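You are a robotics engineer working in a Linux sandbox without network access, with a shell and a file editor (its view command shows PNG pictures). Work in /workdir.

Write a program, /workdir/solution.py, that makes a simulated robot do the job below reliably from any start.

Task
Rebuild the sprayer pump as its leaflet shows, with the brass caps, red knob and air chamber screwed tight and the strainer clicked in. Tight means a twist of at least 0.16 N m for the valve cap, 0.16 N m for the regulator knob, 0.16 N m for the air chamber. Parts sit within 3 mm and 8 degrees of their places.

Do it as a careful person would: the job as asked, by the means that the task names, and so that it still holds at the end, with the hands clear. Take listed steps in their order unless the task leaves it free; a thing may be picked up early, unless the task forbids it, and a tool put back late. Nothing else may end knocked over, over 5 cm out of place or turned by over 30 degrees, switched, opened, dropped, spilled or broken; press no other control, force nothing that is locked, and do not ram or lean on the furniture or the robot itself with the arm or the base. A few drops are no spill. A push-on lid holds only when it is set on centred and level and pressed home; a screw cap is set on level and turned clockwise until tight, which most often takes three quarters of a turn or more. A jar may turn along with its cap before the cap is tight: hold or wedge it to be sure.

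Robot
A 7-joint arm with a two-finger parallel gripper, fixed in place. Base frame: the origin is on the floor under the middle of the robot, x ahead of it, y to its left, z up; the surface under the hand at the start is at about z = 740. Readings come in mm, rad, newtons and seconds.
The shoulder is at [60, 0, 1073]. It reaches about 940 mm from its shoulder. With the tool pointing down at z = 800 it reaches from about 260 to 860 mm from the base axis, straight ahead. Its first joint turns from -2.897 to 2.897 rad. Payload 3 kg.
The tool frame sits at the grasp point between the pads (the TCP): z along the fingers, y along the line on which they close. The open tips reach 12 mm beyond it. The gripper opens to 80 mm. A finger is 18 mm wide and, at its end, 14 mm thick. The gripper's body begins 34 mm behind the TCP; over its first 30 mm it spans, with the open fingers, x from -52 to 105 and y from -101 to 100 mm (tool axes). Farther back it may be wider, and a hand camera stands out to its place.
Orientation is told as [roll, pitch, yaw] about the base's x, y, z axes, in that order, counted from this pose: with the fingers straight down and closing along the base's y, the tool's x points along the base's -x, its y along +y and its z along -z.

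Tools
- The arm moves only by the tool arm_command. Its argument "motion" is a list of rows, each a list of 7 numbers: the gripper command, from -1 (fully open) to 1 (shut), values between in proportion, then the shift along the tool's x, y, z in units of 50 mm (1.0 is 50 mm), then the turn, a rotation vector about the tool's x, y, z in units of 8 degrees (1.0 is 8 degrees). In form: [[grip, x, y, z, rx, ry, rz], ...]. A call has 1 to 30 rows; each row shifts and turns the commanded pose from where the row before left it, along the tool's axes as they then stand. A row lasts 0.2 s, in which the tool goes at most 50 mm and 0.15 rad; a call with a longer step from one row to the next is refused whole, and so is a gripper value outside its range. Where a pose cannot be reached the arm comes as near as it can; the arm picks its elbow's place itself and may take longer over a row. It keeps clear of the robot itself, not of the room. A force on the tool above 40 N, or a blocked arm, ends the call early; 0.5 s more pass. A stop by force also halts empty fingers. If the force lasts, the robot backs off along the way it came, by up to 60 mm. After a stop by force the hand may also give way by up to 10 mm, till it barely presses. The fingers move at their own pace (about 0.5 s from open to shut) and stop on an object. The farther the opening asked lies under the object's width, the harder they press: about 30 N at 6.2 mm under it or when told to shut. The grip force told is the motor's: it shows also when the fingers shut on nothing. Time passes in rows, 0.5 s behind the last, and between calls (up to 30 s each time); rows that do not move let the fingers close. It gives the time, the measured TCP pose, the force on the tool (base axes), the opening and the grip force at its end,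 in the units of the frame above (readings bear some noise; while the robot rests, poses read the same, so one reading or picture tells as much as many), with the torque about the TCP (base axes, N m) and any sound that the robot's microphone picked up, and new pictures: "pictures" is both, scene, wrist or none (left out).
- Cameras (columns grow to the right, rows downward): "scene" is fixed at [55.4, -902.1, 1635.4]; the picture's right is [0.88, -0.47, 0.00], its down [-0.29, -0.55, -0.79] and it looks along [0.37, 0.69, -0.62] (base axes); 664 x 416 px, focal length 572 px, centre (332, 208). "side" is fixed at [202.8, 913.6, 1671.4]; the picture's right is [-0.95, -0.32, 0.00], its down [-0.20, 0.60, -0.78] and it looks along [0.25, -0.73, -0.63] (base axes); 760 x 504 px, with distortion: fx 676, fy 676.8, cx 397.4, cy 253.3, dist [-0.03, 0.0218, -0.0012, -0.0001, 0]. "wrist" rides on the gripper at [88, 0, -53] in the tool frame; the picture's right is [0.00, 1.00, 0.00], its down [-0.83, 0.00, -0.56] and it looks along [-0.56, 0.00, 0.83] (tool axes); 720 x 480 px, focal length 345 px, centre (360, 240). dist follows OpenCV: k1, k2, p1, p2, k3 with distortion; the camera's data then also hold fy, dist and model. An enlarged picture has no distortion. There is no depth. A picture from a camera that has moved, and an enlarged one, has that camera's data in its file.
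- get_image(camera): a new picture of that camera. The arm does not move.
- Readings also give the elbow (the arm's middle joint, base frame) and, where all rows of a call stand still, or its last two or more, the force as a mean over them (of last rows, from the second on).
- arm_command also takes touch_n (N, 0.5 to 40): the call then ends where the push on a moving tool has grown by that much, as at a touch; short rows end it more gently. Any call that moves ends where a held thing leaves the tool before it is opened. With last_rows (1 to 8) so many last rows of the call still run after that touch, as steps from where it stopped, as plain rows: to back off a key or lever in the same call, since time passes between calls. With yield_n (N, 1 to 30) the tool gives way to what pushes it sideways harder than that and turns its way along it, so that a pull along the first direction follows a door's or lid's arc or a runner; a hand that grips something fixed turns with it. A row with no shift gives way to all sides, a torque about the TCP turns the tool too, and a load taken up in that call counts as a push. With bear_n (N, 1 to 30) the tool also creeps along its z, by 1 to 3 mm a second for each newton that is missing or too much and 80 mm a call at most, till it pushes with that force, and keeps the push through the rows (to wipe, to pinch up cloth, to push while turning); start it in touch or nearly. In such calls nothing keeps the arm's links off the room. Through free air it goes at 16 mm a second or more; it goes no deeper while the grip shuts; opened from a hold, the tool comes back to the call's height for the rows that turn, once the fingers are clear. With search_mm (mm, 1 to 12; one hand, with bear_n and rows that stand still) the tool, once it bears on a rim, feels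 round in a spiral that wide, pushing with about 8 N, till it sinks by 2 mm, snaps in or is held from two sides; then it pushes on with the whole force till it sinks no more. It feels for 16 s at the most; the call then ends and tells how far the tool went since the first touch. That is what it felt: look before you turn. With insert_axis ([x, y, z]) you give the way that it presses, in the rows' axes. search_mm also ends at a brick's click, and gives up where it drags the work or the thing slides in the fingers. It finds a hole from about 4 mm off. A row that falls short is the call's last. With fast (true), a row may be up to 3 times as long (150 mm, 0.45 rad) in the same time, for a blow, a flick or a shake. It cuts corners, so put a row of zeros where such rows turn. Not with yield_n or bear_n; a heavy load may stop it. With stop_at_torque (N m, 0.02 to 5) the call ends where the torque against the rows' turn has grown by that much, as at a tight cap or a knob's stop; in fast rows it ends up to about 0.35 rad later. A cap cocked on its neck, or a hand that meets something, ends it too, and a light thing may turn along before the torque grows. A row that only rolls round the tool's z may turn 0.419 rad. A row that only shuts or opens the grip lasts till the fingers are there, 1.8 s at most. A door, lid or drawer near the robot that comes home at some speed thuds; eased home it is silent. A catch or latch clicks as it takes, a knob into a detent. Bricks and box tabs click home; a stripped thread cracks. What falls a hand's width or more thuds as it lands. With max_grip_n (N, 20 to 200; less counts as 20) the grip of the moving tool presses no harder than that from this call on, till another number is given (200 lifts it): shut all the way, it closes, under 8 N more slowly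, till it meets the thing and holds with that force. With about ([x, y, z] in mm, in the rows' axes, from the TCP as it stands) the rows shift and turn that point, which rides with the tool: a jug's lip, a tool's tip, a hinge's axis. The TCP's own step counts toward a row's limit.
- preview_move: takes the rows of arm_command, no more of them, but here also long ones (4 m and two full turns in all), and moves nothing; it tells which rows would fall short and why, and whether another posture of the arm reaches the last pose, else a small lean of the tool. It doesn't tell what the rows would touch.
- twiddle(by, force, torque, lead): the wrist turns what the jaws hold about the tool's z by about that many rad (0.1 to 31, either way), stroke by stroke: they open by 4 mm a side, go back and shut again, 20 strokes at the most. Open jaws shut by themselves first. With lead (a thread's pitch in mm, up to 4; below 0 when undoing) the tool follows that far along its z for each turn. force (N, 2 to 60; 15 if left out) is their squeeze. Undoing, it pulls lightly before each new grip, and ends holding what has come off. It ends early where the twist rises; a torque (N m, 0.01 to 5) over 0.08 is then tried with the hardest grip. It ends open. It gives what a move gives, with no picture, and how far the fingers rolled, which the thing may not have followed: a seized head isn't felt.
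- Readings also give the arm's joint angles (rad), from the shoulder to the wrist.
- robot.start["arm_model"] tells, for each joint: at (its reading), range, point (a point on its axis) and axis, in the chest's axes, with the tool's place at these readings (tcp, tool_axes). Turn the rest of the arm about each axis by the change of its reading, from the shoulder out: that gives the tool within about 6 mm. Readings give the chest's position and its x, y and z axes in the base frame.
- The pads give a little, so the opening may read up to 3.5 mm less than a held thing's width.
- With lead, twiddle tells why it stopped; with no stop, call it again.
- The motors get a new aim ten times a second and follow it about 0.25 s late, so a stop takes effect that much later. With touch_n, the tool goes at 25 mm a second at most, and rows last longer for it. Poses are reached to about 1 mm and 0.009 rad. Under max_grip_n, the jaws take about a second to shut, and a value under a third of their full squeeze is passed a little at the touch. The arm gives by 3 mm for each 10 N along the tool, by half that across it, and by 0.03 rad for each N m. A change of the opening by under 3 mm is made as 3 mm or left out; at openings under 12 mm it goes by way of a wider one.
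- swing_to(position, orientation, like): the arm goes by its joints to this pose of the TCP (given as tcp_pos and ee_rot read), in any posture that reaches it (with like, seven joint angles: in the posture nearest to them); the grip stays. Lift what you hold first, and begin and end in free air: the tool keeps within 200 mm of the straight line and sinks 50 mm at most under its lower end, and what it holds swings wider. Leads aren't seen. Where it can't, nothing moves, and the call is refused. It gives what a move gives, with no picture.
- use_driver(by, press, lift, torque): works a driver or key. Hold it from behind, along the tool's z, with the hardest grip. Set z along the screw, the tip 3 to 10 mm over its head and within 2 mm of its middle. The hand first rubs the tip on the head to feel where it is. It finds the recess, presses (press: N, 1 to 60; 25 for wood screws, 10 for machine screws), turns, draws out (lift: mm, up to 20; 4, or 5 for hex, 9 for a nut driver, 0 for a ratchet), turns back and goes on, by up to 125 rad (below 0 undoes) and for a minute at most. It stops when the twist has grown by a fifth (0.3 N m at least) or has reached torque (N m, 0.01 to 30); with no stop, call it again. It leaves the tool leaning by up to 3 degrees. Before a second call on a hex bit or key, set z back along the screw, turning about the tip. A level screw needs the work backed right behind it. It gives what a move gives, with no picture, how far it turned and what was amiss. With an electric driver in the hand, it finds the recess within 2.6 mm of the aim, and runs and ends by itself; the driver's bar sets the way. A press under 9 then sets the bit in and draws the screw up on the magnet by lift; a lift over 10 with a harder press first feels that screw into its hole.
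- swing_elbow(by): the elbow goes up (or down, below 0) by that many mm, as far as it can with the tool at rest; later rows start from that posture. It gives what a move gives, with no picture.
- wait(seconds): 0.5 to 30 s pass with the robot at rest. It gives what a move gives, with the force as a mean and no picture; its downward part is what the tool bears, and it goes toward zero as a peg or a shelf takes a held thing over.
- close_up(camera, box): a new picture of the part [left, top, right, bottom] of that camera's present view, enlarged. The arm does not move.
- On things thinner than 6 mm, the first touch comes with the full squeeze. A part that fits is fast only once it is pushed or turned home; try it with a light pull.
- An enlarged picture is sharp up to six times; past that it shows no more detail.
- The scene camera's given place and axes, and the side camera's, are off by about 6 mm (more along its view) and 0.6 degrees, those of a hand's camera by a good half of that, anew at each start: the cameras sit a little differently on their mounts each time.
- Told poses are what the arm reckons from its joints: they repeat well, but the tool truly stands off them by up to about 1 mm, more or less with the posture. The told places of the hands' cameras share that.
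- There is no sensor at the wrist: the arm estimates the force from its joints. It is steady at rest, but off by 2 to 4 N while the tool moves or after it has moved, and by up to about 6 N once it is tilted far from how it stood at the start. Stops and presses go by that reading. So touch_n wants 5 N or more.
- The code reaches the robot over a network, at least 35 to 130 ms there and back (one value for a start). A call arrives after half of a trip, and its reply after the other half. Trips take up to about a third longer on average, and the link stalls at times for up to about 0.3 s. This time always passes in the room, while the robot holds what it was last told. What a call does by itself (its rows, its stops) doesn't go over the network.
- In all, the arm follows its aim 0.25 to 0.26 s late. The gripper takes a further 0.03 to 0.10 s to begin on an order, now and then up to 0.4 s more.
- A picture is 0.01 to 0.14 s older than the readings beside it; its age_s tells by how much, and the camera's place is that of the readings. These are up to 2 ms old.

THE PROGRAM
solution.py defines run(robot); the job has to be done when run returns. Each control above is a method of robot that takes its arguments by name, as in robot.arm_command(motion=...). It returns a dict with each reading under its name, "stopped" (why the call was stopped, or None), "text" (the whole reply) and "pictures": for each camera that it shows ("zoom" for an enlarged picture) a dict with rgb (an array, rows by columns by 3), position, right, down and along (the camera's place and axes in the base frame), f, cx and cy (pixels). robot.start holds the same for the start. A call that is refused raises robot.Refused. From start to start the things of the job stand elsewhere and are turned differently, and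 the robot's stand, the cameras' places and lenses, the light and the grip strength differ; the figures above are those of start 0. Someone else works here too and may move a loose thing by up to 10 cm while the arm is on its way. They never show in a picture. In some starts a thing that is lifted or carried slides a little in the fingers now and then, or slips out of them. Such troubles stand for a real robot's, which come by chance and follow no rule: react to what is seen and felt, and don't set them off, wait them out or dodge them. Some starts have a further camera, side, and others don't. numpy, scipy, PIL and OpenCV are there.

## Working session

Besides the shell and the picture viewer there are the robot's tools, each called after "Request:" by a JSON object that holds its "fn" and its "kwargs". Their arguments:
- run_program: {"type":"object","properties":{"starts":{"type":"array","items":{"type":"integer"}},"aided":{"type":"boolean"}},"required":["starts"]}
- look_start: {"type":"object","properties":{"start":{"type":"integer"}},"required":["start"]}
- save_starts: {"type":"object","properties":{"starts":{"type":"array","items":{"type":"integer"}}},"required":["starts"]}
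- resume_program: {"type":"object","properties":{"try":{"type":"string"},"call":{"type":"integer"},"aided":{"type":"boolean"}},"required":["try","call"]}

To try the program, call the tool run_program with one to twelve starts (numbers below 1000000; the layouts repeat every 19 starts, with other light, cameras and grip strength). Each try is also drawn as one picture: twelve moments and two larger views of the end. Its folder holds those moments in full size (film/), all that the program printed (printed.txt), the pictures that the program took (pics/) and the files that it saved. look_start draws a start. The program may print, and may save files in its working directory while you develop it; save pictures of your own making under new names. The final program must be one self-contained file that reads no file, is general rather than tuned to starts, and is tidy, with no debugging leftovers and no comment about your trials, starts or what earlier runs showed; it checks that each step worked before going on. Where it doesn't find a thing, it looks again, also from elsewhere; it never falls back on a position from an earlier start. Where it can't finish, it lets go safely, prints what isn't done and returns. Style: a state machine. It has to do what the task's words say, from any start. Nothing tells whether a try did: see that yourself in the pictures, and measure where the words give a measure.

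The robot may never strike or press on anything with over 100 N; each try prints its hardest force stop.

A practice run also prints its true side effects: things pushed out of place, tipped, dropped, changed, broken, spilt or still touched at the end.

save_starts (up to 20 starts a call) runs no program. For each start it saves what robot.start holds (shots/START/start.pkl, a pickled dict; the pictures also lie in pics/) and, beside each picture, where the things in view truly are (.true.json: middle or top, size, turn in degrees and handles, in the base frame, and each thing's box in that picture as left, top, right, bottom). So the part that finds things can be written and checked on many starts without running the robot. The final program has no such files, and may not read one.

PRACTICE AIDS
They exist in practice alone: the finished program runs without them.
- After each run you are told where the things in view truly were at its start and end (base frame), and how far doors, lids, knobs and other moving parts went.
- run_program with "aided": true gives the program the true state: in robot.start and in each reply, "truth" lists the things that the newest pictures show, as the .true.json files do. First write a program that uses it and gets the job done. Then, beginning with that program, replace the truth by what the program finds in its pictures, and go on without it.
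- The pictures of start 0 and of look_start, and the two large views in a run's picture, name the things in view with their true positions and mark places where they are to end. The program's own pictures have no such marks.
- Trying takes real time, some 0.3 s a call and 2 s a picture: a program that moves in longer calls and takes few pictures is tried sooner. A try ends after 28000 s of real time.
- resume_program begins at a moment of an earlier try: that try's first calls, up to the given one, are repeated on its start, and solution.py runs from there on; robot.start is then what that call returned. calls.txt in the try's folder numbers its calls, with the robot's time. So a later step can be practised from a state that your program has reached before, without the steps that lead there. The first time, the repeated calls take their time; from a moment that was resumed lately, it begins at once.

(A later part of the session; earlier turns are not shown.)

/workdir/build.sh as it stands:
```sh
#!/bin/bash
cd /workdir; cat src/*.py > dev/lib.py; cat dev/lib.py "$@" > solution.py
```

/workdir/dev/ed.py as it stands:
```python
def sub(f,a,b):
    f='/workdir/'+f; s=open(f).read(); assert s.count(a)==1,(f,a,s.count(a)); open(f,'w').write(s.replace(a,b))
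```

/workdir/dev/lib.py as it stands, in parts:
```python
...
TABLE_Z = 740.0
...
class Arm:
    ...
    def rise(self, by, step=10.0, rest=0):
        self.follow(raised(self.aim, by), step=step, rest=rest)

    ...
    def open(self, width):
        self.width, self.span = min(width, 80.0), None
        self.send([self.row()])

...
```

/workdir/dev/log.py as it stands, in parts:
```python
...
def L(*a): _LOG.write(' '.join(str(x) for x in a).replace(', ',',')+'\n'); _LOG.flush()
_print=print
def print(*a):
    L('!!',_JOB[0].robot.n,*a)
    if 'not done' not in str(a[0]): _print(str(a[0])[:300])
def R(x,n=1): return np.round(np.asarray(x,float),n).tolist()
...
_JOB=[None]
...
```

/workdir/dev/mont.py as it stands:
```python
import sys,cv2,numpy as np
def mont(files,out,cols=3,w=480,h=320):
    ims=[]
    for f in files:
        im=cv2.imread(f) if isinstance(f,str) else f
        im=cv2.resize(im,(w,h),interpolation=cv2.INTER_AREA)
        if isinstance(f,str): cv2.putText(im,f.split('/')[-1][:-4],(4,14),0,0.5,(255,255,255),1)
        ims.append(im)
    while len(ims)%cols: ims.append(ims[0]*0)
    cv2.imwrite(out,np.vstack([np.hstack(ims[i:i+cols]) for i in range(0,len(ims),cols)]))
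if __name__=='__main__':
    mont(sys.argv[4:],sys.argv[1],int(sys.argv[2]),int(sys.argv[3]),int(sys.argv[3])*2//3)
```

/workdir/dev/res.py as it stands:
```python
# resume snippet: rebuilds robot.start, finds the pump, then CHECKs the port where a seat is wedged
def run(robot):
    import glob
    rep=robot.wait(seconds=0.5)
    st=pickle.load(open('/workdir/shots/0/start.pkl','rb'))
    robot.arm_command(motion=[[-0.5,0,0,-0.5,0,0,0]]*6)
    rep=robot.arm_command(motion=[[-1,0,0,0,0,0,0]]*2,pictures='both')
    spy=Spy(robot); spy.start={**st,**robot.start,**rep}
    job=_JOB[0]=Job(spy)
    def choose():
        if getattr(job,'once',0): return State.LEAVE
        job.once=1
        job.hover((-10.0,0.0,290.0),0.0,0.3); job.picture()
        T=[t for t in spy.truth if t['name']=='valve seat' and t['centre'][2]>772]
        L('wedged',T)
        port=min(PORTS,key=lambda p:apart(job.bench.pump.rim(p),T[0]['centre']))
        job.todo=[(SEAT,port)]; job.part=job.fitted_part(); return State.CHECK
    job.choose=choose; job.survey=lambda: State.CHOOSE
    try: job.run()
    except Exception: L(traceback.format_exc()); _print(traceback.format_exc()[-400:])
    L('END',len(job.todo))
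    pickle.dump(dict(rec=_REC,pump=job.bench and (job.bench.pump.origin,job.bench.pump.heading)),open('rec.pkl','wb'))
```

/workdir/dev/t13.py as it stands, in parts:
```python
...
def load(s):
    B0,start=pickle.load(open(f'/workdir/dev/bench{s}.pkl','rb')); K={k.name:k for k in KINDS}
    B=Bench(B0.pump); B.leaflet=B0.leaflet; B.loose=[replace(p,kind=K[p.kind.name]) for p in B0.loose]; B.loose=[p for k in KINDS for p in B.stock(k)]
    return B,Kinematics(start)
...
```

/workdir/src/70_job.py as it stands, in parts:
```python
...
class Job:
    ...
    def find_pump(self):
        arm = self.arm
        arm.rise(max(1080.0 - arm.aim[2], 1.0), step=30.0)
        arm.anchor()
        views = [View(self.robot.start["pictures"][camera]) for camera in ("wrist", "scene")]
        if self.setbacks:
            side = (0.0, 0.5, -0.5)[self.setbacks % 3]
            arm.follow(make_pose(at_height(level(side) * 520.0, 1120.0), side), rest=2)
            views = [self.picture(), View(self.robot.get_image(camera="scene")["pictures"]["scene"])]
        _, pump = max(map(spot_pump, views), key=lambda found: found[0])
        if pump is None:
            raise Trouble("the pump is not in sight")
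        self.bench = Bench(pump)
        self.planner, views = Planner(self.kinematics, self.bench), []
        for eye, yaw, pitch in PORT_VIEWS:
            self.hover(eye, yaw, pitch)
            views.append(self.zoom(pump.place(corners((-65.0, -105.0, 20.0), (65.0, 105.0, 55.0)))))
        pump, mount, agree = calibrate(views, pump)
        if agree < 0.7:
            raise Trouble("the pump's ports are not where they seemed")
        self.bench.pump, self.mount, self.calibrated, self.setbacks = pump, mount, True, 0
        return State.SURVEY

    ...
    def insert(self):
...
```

Request:
{"fn": "resume_program", "kwargs": {"try": "017_start11", "call": 90, "aided": true}}

```text
start 11: the program ran to its end; ended at 190 s after 29 calls; force stops 0; side effects: none; picture: runs/022_start11/film.png
truly, at the start (base frame, mm): valve seat middle [903.0, 147.0, 744.0], turned -120.0 degrees; valve ball middle [506.0, -162.0, 748.0], turned -151.0 degrees; valve seat middle [766.0, -244.0, 744.0], turned -132.0 degrees; valve ball middle [725.0, -84.0, 748.0], turned -117.0 degrees; valve seat middle [721.0, 182.0, 744.0], turned 31.0 degrees; valve ball middle [461.0, -73.0, 748.0], turned 160.0 degrees; valve seat middle [779.0, 88.0, 744.0], turned -112.0 degrees; valve ball middle [674.0, -48.0, 748.0], turned -90.0 degrees; valve cage middle [734.0, -4.0, 751.0], turned -24.0 degrees; valve cage middle [496.0, 128.0, 751.0], turned -52.0 degrees; valve cage middle [467.0, -121.0, 751.0], turned -31.0 degrees; regulator plunger middle [585.0, 160.0, 754.0], turned -144.0 degrees; regulator spring middle [709.0, 111.0, 751.0], turned 35.0 degrees; sealing ring middle [680.0, -385.0, 757.0], turned -90.0 degrees; valve cap middle [582.0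, -482.0, 751.0], turned -118.0 degrees; valve cap middle [749.0, -493.0, 751.0], turned -143.0 degrees
truly, at the end (base frame, mm): valve seat middle [903.0, 147.0, 744.0], turned -120.0 degrees; valve ball middle [506.0, -162.0, 748.0], turned -151.0 degrees; valve seat middle [630.0, -210.0, 786.0], turned -129.0 degrees; valve ball middle [725.0, -84.0, 748.0], turned -117.0 degrees; valve seat middle [721.0, 182.0, 744.0], turned 31.0 degrees; valve ball middle [461.0, -73.0, 748.0], turned 160.0 degrees; valve seat middle [630.0, -146.0, 766.0], turned -114.0 degrees; valve ball middle [674.0, -48.0, 748.0], turned -90.0 degrees; valve cage middle [734.0, -4.0, 751.0], turned -24.0 degrees; valve cage middle [496.0, 128.0, 751.0], turned -52.0 degrees; valve cage middle [467.0, -121.0, 751.0], turned -31.0 degrees; regulator plunger middle [585.0, 160.0, 754.0], turned -144.0 degrees; regulator spring middle [709.0, 111.0, 751.0], turned 35.0 degrees; sealing ring middle [680.0, -385.0, 757.0], turned -90.0 degrees; valve cap middle [582.0, -482.0, 751.0], turned -118.0 degrees; valve cap middle [749.0, -493.0, 751.0], turned -143.0 degrees
find_pump: the arm fell short of its goal
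find_pump: the arm fell short of its goal
find_pump: the arm fell short of its goal
find_pump: the arm fell short of its goal
find_pump: the arm fell short of its goal
find_pump: the arm fell short of its goal
find_pump: the arm fell short of its goal
find_pump: the arm fell short of its goal
find_pump: the ports' floors are not to be seen
```

Request:
{"fn": "resume_program", "kwargs": {"try": "017_start13", "call": 141, "aided": true}}

```text
start 13: the program ran to its end; ended at 202 s after 14 calls; force stops 0; side effects: none; picture: runs/023_start13/film.png
truly, at the start (base frame, mm): valve seat middle [537.0, -218.0, 744.0], turned -120.0 degrees; valve ball middle [777.0, -370.0, 748.0], turned 141.0 degrees; valve seat middle [394.0, -409.0, 744.0], turned -113.0 degrees; valve ball middle [583.0, -127.0, 748.0], turned 42.0 degrees; valve seat middle [687.0, -368.0, 744.0], turned -95.0 degrees; valve ball middle [619.0, -490.0, 748.0], turned -168.0 degrees; valve seat middle [343.0, -248.0, 744.0], turned -180.0 degrees; valve ball middle [591.0, -387.0, 748.0], turned 104.0 degrees; valve cage middle [469.0, -610.0, 751.0], turned 104.0 degrees; valve cage middle [702.0, -153.0, 751.0], turned 167.0 degrees; valve cage middle [651.0, -449.0, 751.0], turned -7.0 degrees; regulator plunger middle [574.0, -503.0, 754.0], turned 128.0 degrees; regulator spring middle [715.0, -418.0, 751.0], turned 127.0 degrees; sealing ring middle [350.0, -612.0, 757.0], turned -135.0 degrees; valve cap middle [331.0, -357.0, 751.0], turned -178.0 degrees; valve cap middle [263.0, -490.0, 751.0], turned -95.0 degrees
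truly, at the end (base frame, mm): valve seat middle [393.0, -498.0, 766.0], turned -122.0 degrees; valve ball middle [777.0, -370.0, 748.0], turned 141.0 degrees; valve seat middle [537.0, -450.0, 794.0], turned -119.0 degrees; valve ball middle [583.0, -127.0, 748.0], turned 42.0 degrees; valve seat middle [484.0, -407.0, 766.0], turned -97.0 degrees; valve ball middle [619.0, -490.0, 748.0], turned -168.0 degrees; valve seat middle [439.0, -452.0, 766.0], turned 179.0 degrees; valve ball middle [591.0, -387.0, 748.0], turned 104.0 degrees; valve cage middle [469.0, -610.0, 751.0], turned 104.0 degrees; valve cage middle [702.0, -153.0, 751.0], turned 167.0 degrees; valve cage middle [651.0, -449.0, 751.0], turned -7.0 degrees; regulator plunger middle [574.0, -503.0, 754.0], turned 128.0 degrees; regulator spring middle [715.0, -418.0, 751.0], turned 127.0 degrees; sealing ring middle [350.0, -612.0, 757.0], turned -135.0 degrees; valve cap middle [331.0, -357.0, 751.0], turned -178.0 degrees; valve cap middle [263.0, -490.0, 751.0], turned -95.0 degrees
find_pump: the arm fell short of its goal
find_pump: the arm fell short of its goal
find_pump: the arm fell short of its goal
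find_pump: the arm fell short of its goal
find_pump: the arm fell short of its goal
find_pump: the arm fell short of its goal
find_pump: the arm fell short of its goal
find_pump: the arm fell short of its goal
find_pump: the arm fell short of its goal
```

```bash
cd /workdir && cut -c1-200 runs/022_start11/log.txt runs/023_start13/log.txt
```

```text
  #1 arm_command None {'out of reach,approached as far as the arm can': 'row 3 (row 3: the arm is stretched; short by 18.0 mm and 0.0 rad)'}
!! 1 find_pump: the arm fell short of its goal
  #2 arm_command None {'out of reach,approached as far as the arm can': 'row 1 (row 1: the arm is stretched; short by 18.0 mm and 0.0 rad)'}
!! 2 find_pump: the arm fell short of its goal
  #3 arm_command None {'out of reach,approached as far as the arm can': 'row 1 (row 1: the arm is stretched; short by 15.0 mm and 0.0 rad)'}
!! 3 find_pump: the arm fell short of its goal
  #4 arm_command None {'out of reach,approached as far as the arm can': 'row 1 (row 1: the arm is stretched; short by 10.0 mm and 0.0 rad)'}
!! 4 find_pump: the arm fell short of its goal
  #5 arm_command None {'out of reach,approached as far as the arm can': 'row 1 (row 1: the arm is stretched; short by 23.0 mm and 0.0 rad)'}
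!! 5 find_pump: the arm fell short of its goal
  #6 arm_command None {'out of reach,approached as far as the arm can': 'row 1 (row 1: the arm is stretched; short by 19.0 mm and 0.0 rad)'}
!! 6 find_pump: the arm fell short of its goal
  #7 arm_command None {'out of reach,approached as far as the arm can': 'row 1 (row 1: the arm is stretched; short by 14.0 mm and 0.0 rad)'}
!! 7 find_pump: the arm fell short of its goal
  #8 arm_command None {'out of reach,approached as far as the arm can': 'row 1 (row 1: the arm is stretched; short by 8.0 mm and 0.0 rad)'}
!! 8 find_pump: the arm fell short of its goal
!! 24 find_pump: the ports' floors are not to be seen
!! 26 not done: the valve seat at the valve 1 port
!! 26 not done: the valve seat at the valve 2 port
!! 26 not done: the valve seat at the valve 3 port
!! 26 not done: the valve seat at the regulator port
!! 26 not done: the valve ball at the valve 1 port
!! 26 not done: the valve ball at the valve 2 port
!! 26 not done: the valve ball at the valve 3 port
!! 26 not done: the valve ball at the regulator port
!! 26 not done: the valve cage at the valve 1 port
!! 26 not done: the valve cage at the valve 2 port
!! 26 not done: the valve cage at the valve 3 port
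!! 26 not done: the valve cap at the valve 1 port
!! 26 not done: the valve cap at the valve 2 port
!! 26 not done: the valve cap at the valve 3 port
!! 26 not done: the regulator plunger at the regulator port
!! 26 not done: the regulator spring at the regulator port
!! 26 not done: the regulator knob at the regulator port
!! 26 not done: the strainer at the inlet port
!! 26 not done: the sealing ring at the chamber port
!! 26 not done: the air chamber at the chamber port
END 20
  #1 arm_command None {'out of reach,approached as far as the arm can': 'row 2 (row 2: the arm is stretched; short by 27.0 mm and 0.0 rad)'}
!! 1 find_pump: the arm fell short of its goal
  #2 arm_command None {'out of reach,approached as far as the arm can': 'row 1 (row 1: the arm is stretched; short by 9.0 mm and 0.0 rad)'}
!! 2 find_pump: the arm fell short of its goal
  #3 arm_command None {'out of reach,approached as far as the arm can': 'row 1 (row 1: the arm is stretched; short by 10.0 mm and 0.0 rad)'}
!! 3 find_pump: the arm fell short of its goal
  #4 arm_command None {'out of reach,approached as far as the arm can': 'row 1 (row 1: the arm is stretched; short by 13.0 mm and 0.0 rad)'}
!! 4 find_pump: the arm fell short of its goal
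  #5 arm_command None {'out of reach,approached as far as the arm can': 'row 1 (row 1: the arm is stretched; short by 10.0 mm and 0.0 rad)'}
!! 5 find_pump: the arm fell short of its goal
  #6 arm_command None {'out of reach,approached as far as the arm can': 'row 1 (row 1: the arm is stretched; short by 12.0 mm and 0.0 rad)'}
!! 6 find_pump: the arm fell short of its goal
  #7 arm_command None {'out of reach,approached as far as the arm can': 'row 1 (row 1: the arm is stretched; short by 19.0 mm and 0.0 rad)'}
!! 7 find_pump: the arm fell short of its goal
  #8 arm_command None {'out of reach,approached as far as the arm can': 'row 1 (row 1: the arm is stretched; short by 20.0 mm and 0.0 rad)'}
!! 8 find_pump: the arm fell short of its goal
  #9 arm_command None {'out of reach,approached as far as the arm can': 'row 1 (row 1: the arm is stretched; short by 12.0 mm and 0.0 rad)'}
!! 9 find_pump: the arm fell short of its goal
!! 11 not done: the valve seat at the valve 1 port
!! 11 not done: the valve seat at the valve 2 port
!! 11 not done: the valve seat at the valve 3 port
!! 11 not done: the valve seat at the regulator port
!! 11 not done: the valve ball at the valve 1 port
!! 11 not done: the valve ball at the valve 2 port
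!! 11 not done: the valve ball at the valve 3 port
!! 11 not done: the valve ball at the regulator port
!! 11 not done: the valve cage at the valve 1 port
!! 11 not done: the valve cage at the valve 2 port
!! 11 not done: the valve cage at the valve 3 port
!! 11 not done: the valve cap at the valve 1 port
!! 11 not done: the valve cap at the valve 2 port
!! 11 not done: the valve cap at the valve 3 port
!! 11 not done: the regulator plunger at the regulator port
!! 11 not done: the regulator spring at the regulator port
!! 11 not done: the regulator knob at the regulator port
!! 11 not done: the strainer at the inlet port
!! 11 not done: the sealing ring at the chamber port
!! 11 not done: the air chamber at the chamber port
END 20
```

```bash
cd /workdir && python3 - <<'E'
import sys; sys.path.insert(0,'dev')
from ed import sub
sub('src/70_job.py','''        arm.rise(max(1080.0 - arm.aim[2], 1.0), step=30.0)
''','''        arm.rise(max(TABLE_Z + 200.0 - arm.aim[2], 1.0), step=30.0)
''')
sub('dev/log.py','''    L('!!',_JOB[0].robot.n,*a)
    if 'not done' not in str(a[0]): _print(str(a[0])[:300])''','''    if 'not done' not in str(a[0]): L('!!',_JOB[0].robot.n,*a); _print(str(a[0])[:110])''')
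E
sed -i 's/job=_JOB\[0\]=Job(spy)/job=_JOB[0]=Job(spy); job.setbacks=3/' dev/res.py; ./build.sh dev/log.py dev/res.py
```

```text
(no output)
```

Request:
{"fn": "resume_program", "kwargs": {"try": "017_start11", "call": 90, "aided": true}}

```text
start 11: the program ran to its end; ended at 238 s after 54 calls; force stops 0; side effects: none; picture: runs/024_start11/film.png
truly, at the start (base frame, mm): valve seat middle [903.0, 147.0, 744.0], turned -120.0 degrees; valve ball middle [506.0, -162.0, 748.0], turned -151.0 degrees; valve seat middle [766.0, -244.0, 744.0], turned -132.0 degrees; valve ball middle [725.0, -84.0, 748.0], turned -117.0 degrees; valve seat middle [721.0, 182.0, 744.0], turned 31.0 degrees; valve ball middle [461.0, -73.0, 748.0], turned 160.0 degrees; valve seat middle [779.0, 88.0, 744.0], turned -112.0 degrees; valve ball middle [674.0, -48.0, 748.0], turned -90.0 degrees; valve cage middle [734.0, -4.0, 751.0], turned -24.0 degrees; valve cage middle [496.0, 128.0, 751.0], turned -52.0 degrees; valve cage middle [467.0, -121.0, 751.0], turned -31.0 degrees; regulator plunger middle [585.0, 160.0, 754.0], turned -144.0 degrees; regulator spring middle [709.0, 111.0, 751.0], turned 35.0 degrees; sealing ring middle [680.0, -385.0, 757.0], turned -90.0 degrees; valve cap middle [582.0, -482.0, 751.0], turned -118.0 degrees; valve cap middle [749.0, -493.0, 751.0], turned -143.0 degrees
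truly, at the end (base frame, mm): valve seat middle [903.0, 147.0, 744.0], turned -120.0 degrees; valve ball middle [506.0, -162.0, 748.0], turned -151.0 degrees; valve seat middle [630.0, -210.0, 766.0], turned -129.0 degrees; valve ball middle [725.0, -84.0, 748.0], turned -117.0 degrees; valve seat middle [721.0, 182.0, 744.0], turned 31.0 degrees; valve ball middle [461.0, -73.0, 748.0], turned 160.0 degrees; valve seat middle [630.0, -146.0, 766.0], turned -114.0 degrees; valve ball middle [674.0, -48.0, 748.0], turned -90.0 degrees; valve cage middle [734.0, -4.0, 751.0], turned -24.0 degrees; valve cage middle [496.0, 128.0, 751.0], turned -52.0 degrees; valve cage middle [467.0, -121.0, 751.0], turned -31.0 degrees; regulator plunger middle [585.0, 160.0, 754.0], turned -144.0 degrees; regulator spring middle [709.0, 111.0, 751.0], turned 35.0 degrees; sealing ring middle [680.0, -385.0, 757.0], turned -90.0 degrees; valve cap middle [582.0, -482.0, 751.0], turned -118.0 degrees; valve cap middle [749.0, -493.0, 751.0], turned -143.0 degrees
find_pump: the ports' floors are not to be seen
the valve seat is not home
```

Request:
{"fn": "resume_program", "kwargs": {"try": "017_start13", "call": 141, "aided": true}}

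```text
start 13: the program ran to its end; ended at 336 s after 85 calls; force stops 0; side effects: none; picture: runs/025_start13/film.png
truly, at the start (base frame, mm): valve seat middle [537.0, -218.0, 744.0], turned -120.0 degrees; valve ball middle [777.0, -370.0, 748.0], turned 141.0 degrees; valve seat middle [394.0, -409.0, 744.0], turned -113.0 degrees; valve ball middle [583.0, -127.0, 748.0], turned 42.0 degrees; valve seat middle [687.0, -368.0, 744.0], turned -95.0 degrees; valve ball middle [619.0, -490.0, 748.0], turned -168.0 degrees; valve seat middle [343.0, -248.0, 744.0], turned -180.0 degrees; valve ball middle [591.0, -387.0, 748.0], turned 104.0 degrees; valve cage middle [469.0, -610.0, 751.0], turned 104.0 degrees; valve cage middle [702.0, -153.0, 751.0], turned 167.0 degrees; valve cage middle [651.0, -449.0, 751.0], turned -7.0 degrees; regulator plunger middle [574.0, -503.0, 754.0], turned 128.0 degrees; regulator spring middle [715.0, -418.0, 751.0], turned 127.0 degrees; sealing ring middle [350.0, -612.0, 757.0], turned -135.0 degrees; valve cap middle [331.0, -357.0, 751.0], turned -178.0 degrees; valve cap middle [263.0, -490.0, 751.0], turned -95.0 degrees
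truly, at the end (base frame, mm): valve seat middle [393.0, -498.0, 766.0], turned -122.0 degrees; valve ball middle [777.0, -370.0, 748.0], turned 141.0 degrees; valve seat middle [537.0, -450.0, 794.0], turned -119.0 degrees; valve ball middle [583.0, -127.0, 748.0], turned 42.0 degrees; valve seat middle [484.0, -407.0, 766.0], turned -97.0 degrees; valve ball middle [619.0, -490.0, 748.0], turned -168.0 degrees; valve seat middle [439.0, -452.0, 766.0], turned 179.0 degrees; valve ball middle [591.0, -387.0, 748.0], turned 104.0 degrees; valve cage middle [469.0, -610.0, 751.0], turned 104.0 degrees; valve cage middle [702.0, -153.0, 751.0], turned 167.0 degrees; valve cage middle [651.0, -449.0, 751.0], turned -7.0 degrees; regulator plunger middle [574.0, -503.0, 754.0], turned 128.0 degrees; regulator spring middle [715.0, -418.0, 751.0], turned 127.0 degrees; sealing ring middle [350.0, -612.0, 757.0], turned -135.0 degrees; valve cap middle [331.0, -357.0, 751.0], turned -178.0 degrees; valve cap middle [263.0, -490.0, 751.0], turned -95.0 degrees
find_pump: the arm fell short of its goal
find_pump: the ports' floors are not to be seen
find_pump: the ports' floors are not to be seen
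find_pump: the ports' floors are not to be seen
find_pump: the ports' floors are not to be seen
find_pump: the ports' floors are not to be seen
```

```bash
cd /workdir && cut -c1-150 runs/024_start11/log.txt runs/025_start13/log.txt | head -40
```

```text
!! 16 find_pump: the ports' floors are not to be seen
wedged [{'name': 'valve seat','centre': [630.0,-210.0,786.0],'size': [22.0,22.0,9.0],'yaw': -129.0,'tilt': 15,'foot_top_z': [778.0,794.0]}]
216s #38 seat check [0.48 0.  ] 0.53 truth([0.3,-0.0,19.7],15)
220s #40 seat check [0.57 0.  ] 0.61 truth([0.3,-0.0,19.7],15)
!! 40 the valve seat is not home
229s #44 seat poked z798.6 o0.0 F[-2.0,-0.0,6.0]
235s #49 seat check [1. 1.] 0.60 truth([0.3,-0.0,-0.3],0)
END 0
  #1 arm_command None {'out of reach,approached as far as the arm can': 'row 2 (row 2: the arm is stretched; short by 12.0 mm and 0.0 rad)'}
!! 1 find_pump: the arm fell short of its goal
!! 17 find_pump: the ports' floors are not to be seen
!! 33 find_pump: the ports' floors are not to be seen
!! 48 find_pump: the ports' floors are not to be seen
!! 64 find_pump: the ports' floors are not to be seen
!! 80 find_pump: the ports' floors are not to be seen
END 20
```

```bash
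cd /workdir
./build.sh dev/log.py && tail -5 solution.py | cut -c1-100
```

```text
    job=_JOB[0]=Job(Spy(robot)); job.seed=zlib.crc32(np.asarray(robot.start['pictures']['wrist']['rg
    try: job.run()
    except Exception: L(traceback.format_exc()); _print(traceback.format_exc()[-400:])
    L('END',len(job.todo))
    pickle.dump(dict(rec=_REC,pump=job.bench and (job.bench.pump.origin,job.bench.pump.heading),leaf
```

Request:
{"fn": "run_program", "kwargs": {"starts": [3,4,5,6], "aided": true}}

```text
start 3: the program ran to its end; ended at 1600 s after 811 calls; force stops 1, the hardest at 40 N; side effects: none; picture: runs/026_start3/film.png
truly, at the start (base frame, mm): valve seat middle [773.0, 160.0, 744.0], turned 31.0 degrees; valve ball middle [815.0, 173.0, 748.0], turned -99.0 degrees; valve seat middle [504.0, 234.0, 744.0], turned 92.0 degrees; valve ball middle [581.0, 80.0, 748.0], turned 84.0 degrees; valve seat middle [729.0, 104.0, 744.0], turned -14.0 degrees; valve ball middle [753.0, 208.0, 748.0], turned -89.0 degrees; valve seat middle [745.0, 2.0, 744.0], turned 7.0 degrees; valve ball middle [595.0, 196.0, 748.0], turned 126.0 degrees; valve cage middle [852.0, 281.0, 751.0], turned 21.0 degrees; valve cage middle [421.0, 200.0, 751.0], turned -167.0 degrees; valve cage middle [528.0, 38.0, 751.0], turned 25.0 degrees; regulator plunger middle [460.0, -66.0, 754.0], turned -89.0 degrees; regulator spring middle [617.0, 310.0, 751.0], turned -137.0 degrees; sealing ring middle [680.0, -235.0, 757.0], turned -90.0 degrees; valve cap middle [786.0, -122.0, 751.0], turned 120.0 degrees; valve cap middle [857.0, -309.0, 751.0], turned -4.0 degrees
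truly, at the end (base frame, mm): valve seat middle [630.0, 4.0, 766.0], turned 27.0 degrees; valve ball middle [698.0, 12.0, 776.0], turned -125.0 degrees; valve seat middle [630.0, -60.0, 766.0], turned 89.0 degrees; valve ball middle [630.0, -124.0, 776.0], turned 51.0 degrees; valve seat middle [630.0, -124.0, 766.0], turned -31.0 degrees; valve ball middle [630.0, -60.0, 776.0], turned -87.0 degrees; valve seat middle [698.0, 12.0, 766.0], turned -30.0 degrees; valve ball middle [630.0, 4.0, 776.0], turned 146.0 degrees; valve cage middle [630.0, -124.0, 782.0], turned 9.0 degrees; valve cage middle [630.0, -60.0, 782.0], turned -172.0 degrees; valve cage middle [630.0, 4.0, 782.0], turned 20.0 degrees; regulator plunger middle [697.0, 13.0, 798.0], turned -85.0 degrees; regulator spring middle [696.0, 13.0, 805.0], turned -145.0 degrees; sealing ring middle [698.0, -60.0, 777.0], turned -86.0 degrees; valve cap middle [630.0, 4.0, 786.0], turned 120.0 degrees; valve cap middle [630.0, -124.0, 786.0], turned 17.0 degrees
pick: the fingers have met something

start 4: the program ran to its end; ended at 1823 s after 949 calls; force stops 0; side effects: none; picture: runs/026_start4/film.png
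truly, at the start (base frame, mm): valve seat middle [595.0, -37.0, 744.0], turned -49.0 degrees; valve ball middle [819.0, -16.0, 748.0], turned 63.0 degrees; valve seat middle [552.0, -248.0, 744.0], turned -45.0 degrees; valve ball middle [628.0, -91.0, 748.0], turned -73.0 degrees; valve seat middle [632.0, 124.0, 744.0], turned 114.0 degrees; valve ball middle [734.0, -271.0, 754.0], turned -8.0 degrees; valve seat middle [779.0, 38.0, 744.0], turned -40.0 degrees; valve ball middle [635.0, 68.0, 748.0], turned 60.0 degrees; valve cage middle [813.0, -59.0, 751.0], turned 107.0 degrees; valve cage middle [833.0, -115.0, 751.0], turned 138.0 degrees; valve cage middle [484.0, -165.0, 751.0], turned 58.0 degrees; regulator plunger middle [835.0, 71.0, 754.0], turned -50.0 degrees; regulator spring middle [769.0, 106.0, 751.0], turned 62.0 degrees; sealing ring middle [732.0, -333.0, 757.0], turned -87.0 degrees; valve cap middle [808.0, -337.0, 751.0], turned -64.0 degrees; valve cap middle [651.0, -360.0, 751.0], turned -5.0 degrees
truly, at the end (base frame, mm): valve seat middle [680.0, -224.0, 766.0], turned -57.0 degrees; valve ball middle [680.0, -160.0, 776.0], turned 58.0 degrees; valve seat middle [748.0, -88.0, 766.0], turned -49.0 degrees; valve ball middle [680.0, -224.0, 776.0], turned -76.0 degrees; valve seat middle [680.0, -160.0, 766.0], turned 110.0 degrees; valve ball middle [748.0, -88.0, 776.0], turned -82.0 degrees; valve seat middle [680.0, -96.0, 766.0], turned -52.0 degrees; valve ball middle [680.0, -96.0, 776.0], turned 53.0 degrees; valve cage middle [680.0, -96.0, 782.0], turned 103.0 degrees; valve cage middle [680.0, -160.0, 782.0], turned 131.0 degrees; valve cage middle [681.0, -224.0, 782.0], turned 59.0 degrees; regulator plunger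 middle [749.0, -88.0, 798.0], turned -54.0 degrees; regulator spring middle [749.0, -88.0, 805.0], turned 55.0 degrees; sealing ring middle [747.0, -160.0, 777.0], turned -85.0 degrees; valve cap middle [680.0, -224.0, 786.0], turned -67.0 degrees; valve cap middle [680.0, -96.0, 786.0], turned -32.0 degrees
no valve ball seems within reach
the valve ball is not where it was
the valve ball is not where it was
choose: no valve ball is in sight
insert: the part has slipped out of the fingers

start 5: the program ran to its end; ended at 1651 s after 815 calls; force stops 0; side effects: none; picture: runs/026_start5/film.png
truly, at the start (base frame, mm): valve seat middle [780.0, -282.0, 744.0], turned -59.0 degrees; valve ball middle [763.0, 67.0, 748.0], turned 72.0 degrees; valve seat middle [723.0, 21.0, 744.0], turned 82.0 degrees; valve ball middle [606.0, 179.0, 748.0], turned 167.0 degrees; valve seat middle [568.0, -332.0, 744.0], turned 83.0 degrees; valve ball middle [779.0, -102.0, 748.0], turned -4.0 degrees; valve seat middle [539.0, -108.0, 744.0], turned -130.0 degrees; valve ball middle [735.0, -360.0, 748.0], turned -168.0 degrees; valve cage middle [803.0, 179.0, 751.0], turned -177.0 degrees; valve cage middle [793.0, -230.0, 751.0], turned 64.0 degrees; valve cage middle [863.0, 76.0, 751.0], turned 132.0 degrees; regulator plunger middle [785.0, -161.0, 754.0], turned 134.0 degrees; regulator spring middle [931.0, 146.0, 751.0], turned 134.0 degrees; sealing ring middle [680.0, -385.0, 757.0], turned -90.0 degrees; valve cap middle [455.0, -397.0, 751.0], turned -150.0 degrees; valve cap middle [477.0, -230.0, 751.0], turned 87.0 degrees
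truly, at the end (base frame, mm): valve seat middle [630.0, -210.0, 766.0], turned -58.0 degrees; valve ball middle [630.0, -274.0, 776.0], turned 79.0 degrees; valve seat middle [630.0, -146.0, 766.0], turned 76.0 degrees; valve seat middle [698.0, -138.0, 766.0], turned 93.0 degrees; valve ball middle [630.0, -210.0, 776.0], turned -13.0 degrees; valve seat middle [630.0, -274.0, 766.0], turned -128.0 degrees; valve ball middle [630.0, -146.0, 776.0], turned -151.0 degrees; valve cage middle [631.0, -210.0, 782.0], turned 180.0 degrees; valve cage middle [630.0, -146.0, 782.0], turned 67.0 degrees; valve cage middle [630.0, -274.0, 782.0], turned 120.0 degrees; regulator plunger middle [698.0, -137.0, 798.0], turned 137.0 degrees; regulator spring middle [698.0, -137.0, 805.0], turned 93.0 degrees; sealing ring middle [698.0, -210.0, 777.0], turned -94.0 degrees; valve cap middle [630.0, -210.0, 786.0], turned -145.0 degrees; valve cap middle [630.0, -274.0, 786.0], turned 81.0 degrees; valve cap middle [630.0, -146.0, 786.0], turned -7.0 degrees

start 6: the program ran to its end; ended at 1659 s after 809 calls; force stops 1, the hardest at 40 N; side effects: none; picture: runs/026_start6/film.png
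truly, at the start (base frame, mm): valve seat middle [466.0, -16.0, 744.0], turned 67.0 degrees; valve ball middle [607.0, 329.0, 748.0], turned -178.0 degrees; valve seat middle [773.0, 280.0, 744.0], turned -51.0 degrees; valve ball middle [527.0, 303.0, 748.0], turned -34.0 degrees; valve seat middle [708.0, 152.0, 744.0], turned -54.0 degrees; valve ball middle [820.0, 38.0, 748.0], turned 91.0 degrees; valve seat middle [497.0, 208.0, 744.0], turned 74.0 degrees; valve ball middle [800.0, -12.0, 748.0], turned 14.0 degrees; valve cage middle [526.0, -27.0, 751.0], turned -85.0 degrees; valve cage middle [787.0, 194.0, 751.0], turned 72.0 degrees; valve cage middle [630.0, 383.0, 751.0], turned 147.0 degrees; regulator plunger middle [746.0, -88.0, 754.0], turned 171.0 degrees; regulator spring middle [772.0, 89.0, 751.0], turned 73.0 degrees; sealing ring middle [680.0, -185.0, 757.0], turned -90.0 degrees; valve cap middle [740.0, -249.0, 751.0], turned -161.0 degrees; valve cap middle [691.0, -342.0, 751.0], turned 166.0 degrees
truly, at the end (base frame, mm): valve seat middle [630.0, -9.0, 766.0], turned 33.0 degrees; valve ball middle [630.0, -9.0, 776.0], turned 174.0 degrees; valve seat middle [630.0, -74.0, 766.0], turned -51.0 degrees; valve ball middle [630.0, 54.0, 776.0], turned -150.0 degrees; valve seat middle [698.0, 62.0, 766.0], turned -50.0 degrees; valve ball middle [698.0, 62.0, 776.0], turned 120.0 degrees; valve seat middle [630.0, 54.0, 766.0], turned 76.0 degrees; valve ball middle [630.0, -74.0, 776.0], turned 41.0 degrees; valve cage middle [630.0, -74.0, 782.0], turned -80.0 degrees; valve cage middle [630.0, 54.0, 782.0], turned 73.0 degrees; valve cage middle [630.0, -10.0, 782.0], turned 142.0 degrees; regulator plunger middle [698.0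, 61.0, 798.0], turned 168.0 degrees; regulator spring middle [698.0, 60.0, 805.0], turned 82.0 degrees; sealing ring middle [697.0, -10.0, 777.0], turned -82.0 degrees; valve cap middle [630.0, -10.0, 786.0], turned -161.0 degrees; valve cap middle [630.0, 54.0, 786.0], turned 175.0 degrees
```

```bash
cd /workdir; for s in 3 4 5 6; do echo "== $s"; grep -E '^!!|END|passed its limit|leant|felt high|SHIFT|left' runs/026_start$s/log.txt | cut -c1-150; done
```

```text
== 3
  #116 arm_command stopped in row 6: the force on the tool passed its limit at 40 N (the readings are from after the stop); the c {}
200s #131 seat pre SHIFT at[745.0,2.0,744.0] m0.93 y0.1 p0.1 fit[0.2,-0.1] 1.00 sh0.35 co0.54 truth[-0.2,0.4,0.1]
!! 272 pick: the fingers have met something
551s #372 cage pre SHIFT at[852.0,280.0,751.0] m0.93 y-0.3 p-0.3 fit[-0.0,0.7] 0.90 sh1.00 co0.94 truth[-0.4,0.8,0.5]
897s #501 chamber pre SHIFT at[756.0,-251.0,761.0] m0.89 y-1.2 p0.0 fit[-0.1,0.2] 0.92 sh1.00 co0.81 truthNone
921s #519 cap pre SHIFT at[856.0,-310.0,750.0] m0.91 y-2.2 p0.8 fit[0.8,0.2] 0.94 sh1.00 co1.00 truth[0.9,0.8,0.6]
END 0
== 4
94s #55 seat felt high 0.2 off [-0.5  0.1] z799.7 o20.5 F[-2.0,1.0,4.0]
136s #88 seat felt high -0.0 off [-0.5  0.1] z799.5 o20.5 F[-3.0,-0.0,5.0]
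!! 243 no valve ball seems within reach
!! 248 the valve ball is not where it was
!! 269 the valve ball is not where it was
!! 310 choose: no valve ball is in sight
462s #325 ball pre SHIFT at[736.0,-271.0,749.0] m0.72 y-1.2 p0.3 fit[-0.9,-3.6] 0.33 sh0.45 co0.49 truth[-1.6,-0.3,5.5]
632s #437 cage felt high 0.1 off [-0.2  0.2] z799.6 o20.8 F[-1.0,2.0,4.0]
866s #542 cap felt high 0.0 off [-0.1  0.5] z798.6 o36.2 F[-4.0,-1.0,6.0]
1000s #564 cap pre SHIFT at[808.0,-337.0,752.0] m0.94 y0.1 p-0.2 fit[0.0,0.6] 0.98 sh1.00 co1.00 truth[-0.1,0.2,-0.5]
1580s #836 chamber pre SHIFT at[796.0,-486.0,762.0] m0.85 y2.7 p0.7 fit[0.0,0.2] 0.85 sh1.00 co0.85 truthNone
  #887 arm_command stopped in row 2: the held thing left the tool; the commanded pose is now the measured one {}
!! 887 insert: the part has slipped out of the fingers
END 0
== 5
534s #360 cage pre SHIFT at[863.0,76.0,751.0] m0.95 y-1.0 p-0.1 fit[-0.4,0.3] 1.00 sh1.00 co1.00 truth[-0.4,-0.2,0.1]
1064s #553 spring pre SHIFT at[931.0,146.0,751.0] m0.73 y3.0 p0.7 fit[1.1,-0.0] 0.42 sh1.00 co0.83 truth[-0.3,-0.3,0.3]
1371s #684 strainer felt high -0.1 off [-0.1 -0.1] z812.8 o12.4 F[-2.0,1.0,3.0]
1449s #739 chamber pre SHIFT at[752.0,-563.0,762.0] m0.84 y3.2 p0.8 fit[0.1,-0.2] 0.77 sh1.00 co0.87 truthNone
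END 0
== 6
301s #214 ball pre SHIFT at[800.0,-13.0,748.0] m0.79 y0.1 p0.1 fit[1.6,0.7] 0.53 sh1.00 co0.82 truth[-0.1,1.5,0.3]
363s #261 ball pre SHIFT at[820.0,37.0,748.0] m0.80 y3.0 p0.7 fit[-0.7,-0.1] 0.55 sh1.00 co1.00 truth[-0.2,1.2,0.3]
  #335 arm_command stopped in row 3: the force on the tool passed its limit at 40 N (the readings are from after the stop); the c {}
474s #337 cage felt high 0.4 off [-0.1 -0.4] z799.9 o21.0 F[-3.0,0.0,7.0]
1453s #733 chamber pre SHIFT at[766.0,-173.0,762.0] m0.86 y0.5 p0.2 fit[0.1,1.1] 0.98 sh0.93 co0.80 truthNone
END 0
```

View /workdir/runs/026_start4/film.png

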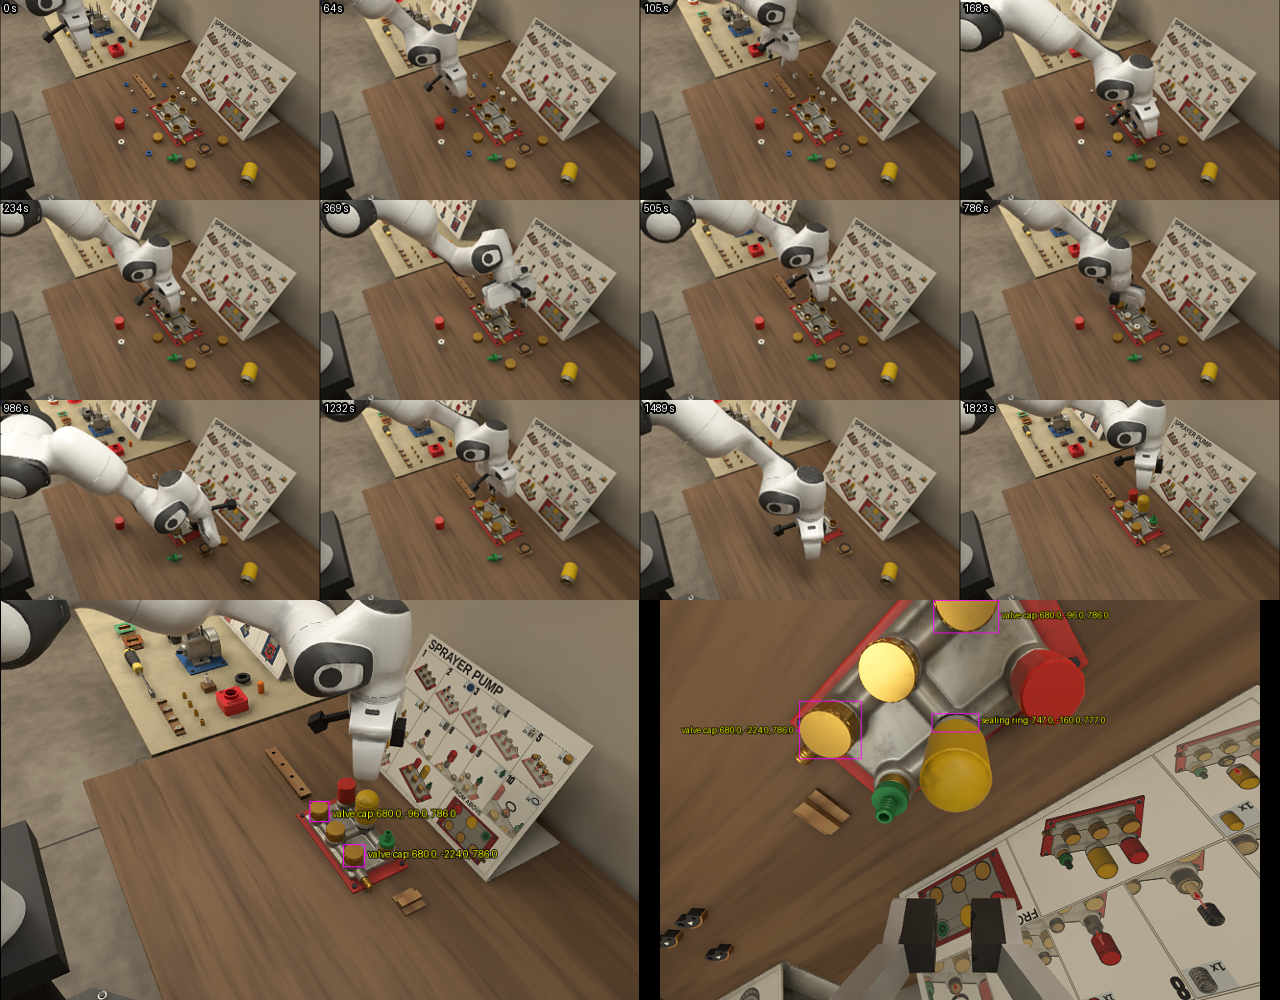

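```bash
cd /workdir && awk '$1>=111 && $1<=120' runs/026_start3/trace.txt | cut -c1-128; echo; awk '$1>=268 && $1<=274' runs/026_start3/trace.txt | cut -c1-128; grep -A3 -B2 '!! 272' runs/026_start3/log.txt | cut -c1-170; echo; awk '$1>=882 && $1<=890' runs/026_start4/trace.txt | cut -c1-128;  grep -A6 -B7 '!! 887' runs/026_start4/log.txt | cut -c1-150
```

```text
111 166.5 arm_command [] [629.5,-125.5,805.2] [0.002,0.0,0.386] o20.7 g24.5 F[-2.6,-0.6,-0.2] T[0.08,-0.19,0.23] j[0.28,0.61,-0.
112 167.5 arm_command [] [630.4,-124.9,804.0] [0.002,0.0,0.386] o20.7 g24.6 F[-3.3,-0.4,0.0] T[0.03,-0.3,0.26] j[0.28,0.61,-0.48
113 168.5 arm_command [] [630.3,-124.8,804.0] [0.002,0.0,0.386] o20.7 g24.2 F[-3.4,-0.4,0.0] T[0.03,-0.3,0.26] j[0.28,0.61,-0.48
114 169.5 arm_command [] [629.6,-125.3,805.1] [0.002,0.0,0.386] o20.7 g24.2 F[-1.2,-0.4,-2.2] T[0.05,-0.09,0.11] j[0.28,0.61,-0.
115 170.5 arm_command [] [629.9,-123.8,805.0] [0.002,0.0,0.386] o20.7 g24.5 F[-1.9,-0.7,-1.1] T[0.07,-0.12,0.02] j[0.28,0.61,-0.
116 172.3 arm_command ['touch_n'] [629.4,-124.5,799.1] [0.002,0.0,0.386] o20.7 g24.9 F[-2.5,-1.0,0.7] T[0.16,-0.07,0.15] j[0.28,
117 173.3 arm_command [] [629.5,-124.5,799.0] [0.0,0.0,0.386] o20.7 g23.9 F[-3.0,-0.9,3.4] T[0.14,-0.06,0.13] j[0.28,0.62,-0.48,
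118 174.1 arm_command [] [629.4,-124.5,799.0] [0.002,0.0,0.386] o20.7 g24.2 F[-2.5,-1.0,1.0] T[0.15,-0.06,0.15] j[0.28,0.62,-0.4
119 175.1 arm_command [] [629.4,-124.5,799.0] [0.002,0.0,0.386] o34.7 g0.0 F[-2.5,-1.1,0.8] T[0.16,-0.06,0.15] j[0.28,0.62,-0.48
120 176.0 arm_command [] [629.4,-124.5,811.4] [0.002,0.0,0.386] o34.7 g0.0 F[-0.2,-1.6,-1.6] T[0.16,0.02,-0.13] j[0.29,0.59,-0.4

268 386.9 arm_command [] [587.5,120.6,800.4] [0.002,0.0,0.492] o20.6 g0.0 F[0.6,-0.1,0.5] T[0.07,0.2,0.07] j[0.76,0.53,-0.49,2.2
269 390.5 arm_command [] [815.0,171.3,800.6] [0.0,0.004,-0.218] o20.6 g0.1 F[-1.9,-1.1,-0.9] T[0.16,-0.18,0.11] j[0.52,1.18,-0.5
270 391.9 arm_command [] [815.1,171.5,773.2] [0.0,0.004,-0.216] o20.6 g0.0 F[0.3,-0.2,-1.2] T[0.03,0.07,0.01] j[0.51,1.23,-0.52,
272 393.8 arm_command ['touch_n'] [815.5,172.6,761.4] [0.002,-0.007,-0.216] o20.6 g0.0 F[-1.7,-0.2,-0.1] T[0.08,-0.06,0.08] j[0.
273 394.7 arm_command [] [814.8,171.7,761.2] [-0.005,0.0,-0.217] o26.5 g0.1 F[-2.4,0.2,-1.1] T[0.14,-0.1,0.02] j[0.51,1.25,-0.51
274 396.9 arm_command [] [815.9,171.7,869.4] [-0.005,0.0,-0.217] o26.5 g0.1 F[-1.2,-0.8,1.4] T[0.1,-0.06,-0.08] j[0.53,1.06,-0.5
367s #262 ball check [1. 1.] 0.35 truth([-0.1,0.7,0.3],44)
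392s #271 ball pre FIT at[815.0,173.0,747.0] m0.81 y-0.4 p0.0 fit[1.8,-0.5] 0.49 sh1.00 co0.67 truth[0.3,0.4,0.6]
!! 272 pick: the fingers have met something
425s #284 ball pre FIT at[814.0,172.0,747.0] m0.82 y-0.4 p0.0 fit[1.9,-0.2] 0.53 sh1.00 co0.64 truth[0.7,0.6,0.6]
438s #295 ball over o14.5 fit[-0.1,-0.1] 0.10 sh0.53 co0.90 truth([-0.2,1.0,-0.9],0)
447s #303 ball in high 0.5 z806.9 o14.5 F[-2.0,1.0,6.0]

882 1651.3 arm_command [] [603.6,-314.7,790.4] [0.002,0.002,-0.447] o55.7 g0.0 F[-0.3,1.2,0.8] T[-0.09,-0.03,0.12] j[-0.5,0.66,-
883 1652.2 arm_command [] [605.1,-314.4,790.5] [0.002,0.002,-0.447] o55.7 g0.0 F[-0.8,0.5,0.8] T[-0.02,-0.06,0.06] j[-0.5,0.66,-
884 1653.2 arm_command [] [604.6,-315.3,790.4] [0.002,0.002,-0.447] o55.7 g0.0 F[-0.4,0.8,0.3] T[-0.05,-0.02,0.03] j[-0.5,0.66,-
885 1654.4 arm_command [] [604.6,-315.2,790.4] [0.003,0.002,-0.447] o44.2 g43.7 F[-0.3,0.7,0.3] T[0.0,-0.01,0.05] j[-0.5,0.66,-0
886 1655.3 arm_command [] [604.3,-315.3,802.0] [0.002,0.002,-0.447] o44.2 g43.9 F[-0.2,0.2,-1.9] T[-0.05,0.04,-0.1] j[-0.5,0.64,
887 1656.7 arm_command [] [604.7,-315.1,838.9] [0.002,0.002,-0.447] o37.1 g0.1 F[-0.8,0.4,0.4] T[-0.07,-0.08,0.06] j[-0.5,0.56,-
888 1657.4 arm_command [] [604.6,-315.0,838.9] [0.002,0.003,-0.447] o42.9 g0.0 F[-0.9,0.4,0.4] T[-0.07,-0.09,0.07] j[-0.5,0.56,-
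889 1658.6 arm_command [] [604.5,-314.9,870.1] [0.002,0.003,-0.447] o42.9 g0.2 F[-1.4,1.2,0.9] T[-0.27,-0.24,0.11] j[-0.5,0.5,-0
890 1659.4 swing_to ['position','like','orientation'] [604.7,-315.1,870.2] [0.002,0.003,-0.447] o42.9 g0.1 F[-1.4,1.3,1.0] T[-0.
1570s #829 ring check [1. 1.] 0.23 truth([-1.2,0.3,-0.8],0)
1580s #836 chamber pre SHIFT at[796.0,-486.0,762.0] m0.85 y2.7 p0.7 fit[0.0,0.2] 0.85 sh1.00 co0.85 truthNone
1595s #845 chamber down o73.0 fit[0.5,0.1] 0.71 sh0.79 co0.88 truthNone
1617s #856 chamber pre STAND at[608.0,-315.0,762.0] m0.86 y-1.1 p-0.4 fit[0.6,0.1] 0.95 sh1.00 co0.77 truthNone
1632s #868 chamber down o42.6 fit[-0.8,-0.4] 0.79 sh0.80 co0.78 truthNone
1646s #878 chamber pre FIT at[605.0,-315.0,778.0] m0.97 y0.1 p0.0 fit[0.2,0.3] 0.89 sh1.00 co0.78 truthNone
  #887 arm_command stopped in row 2: the held thing left the tool; the commanded pose is now the measured one {}
!! 887 insert: the part has slipped out of the fingers
1671s #900 chamber pre STAND at[600.0,-379.0,762.0] m0.84 y-1.0 p0.9 fit[0.4,0.0] 0.91 sh0.75 co0.89 truthNone
1683s #908 chamber down o43.2 fit[-0.5,0.1] 0.39 sh0.33 co0.78 truthNone
1696s #918 chamber pre FIT at[579.0,-362.0,778.0] m0.98 y0.1 p0.0 fit[0.3,0.2] 0.92 sh1.00 co0.79 truthNone
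1706s #925 chamber over o43.5 fit[-0.3,0.2] 0.91 sh0.22 co0.81 truthNone
1715s #933 chamber in high -0.1 z834.6 o43.5 F[-4.0,2.0,5.0]
  #935 twiddle None {'fingers rolled': 17.453}
```

```bash
cd /workdir && python3 - <<'E'
import pickle,cv2,numpy as np,sys
sys.path.insert(0,'dev')
from mont import mont
ims=[]
for d,ns in (('026_start3',(131,270,269,271)),('026_start4',(325,836,))):
    for r in pickle.load(open(f'runs/{d}/rec.pkl','rb'))['rec']:
        if r['n'] in ns or (d=='026_start4' and 836<r['n']<890):
            im=np.ascontiguousarray(r['pic']['rgb'][...,::-1]); cv2.putText(im,f"{d[-1]} {r['n']} {r['what']}",(4,30),0,1,(255,255,255),2); ims.append(im)
mont(ims,'dev/m.png',4,330,220)
E
ls runs/026_start4/pics | wc -l; ls runs/026_start4/pics | head -3
```

```text
342
000_scene.json
000_scene.png
000_side.json
```

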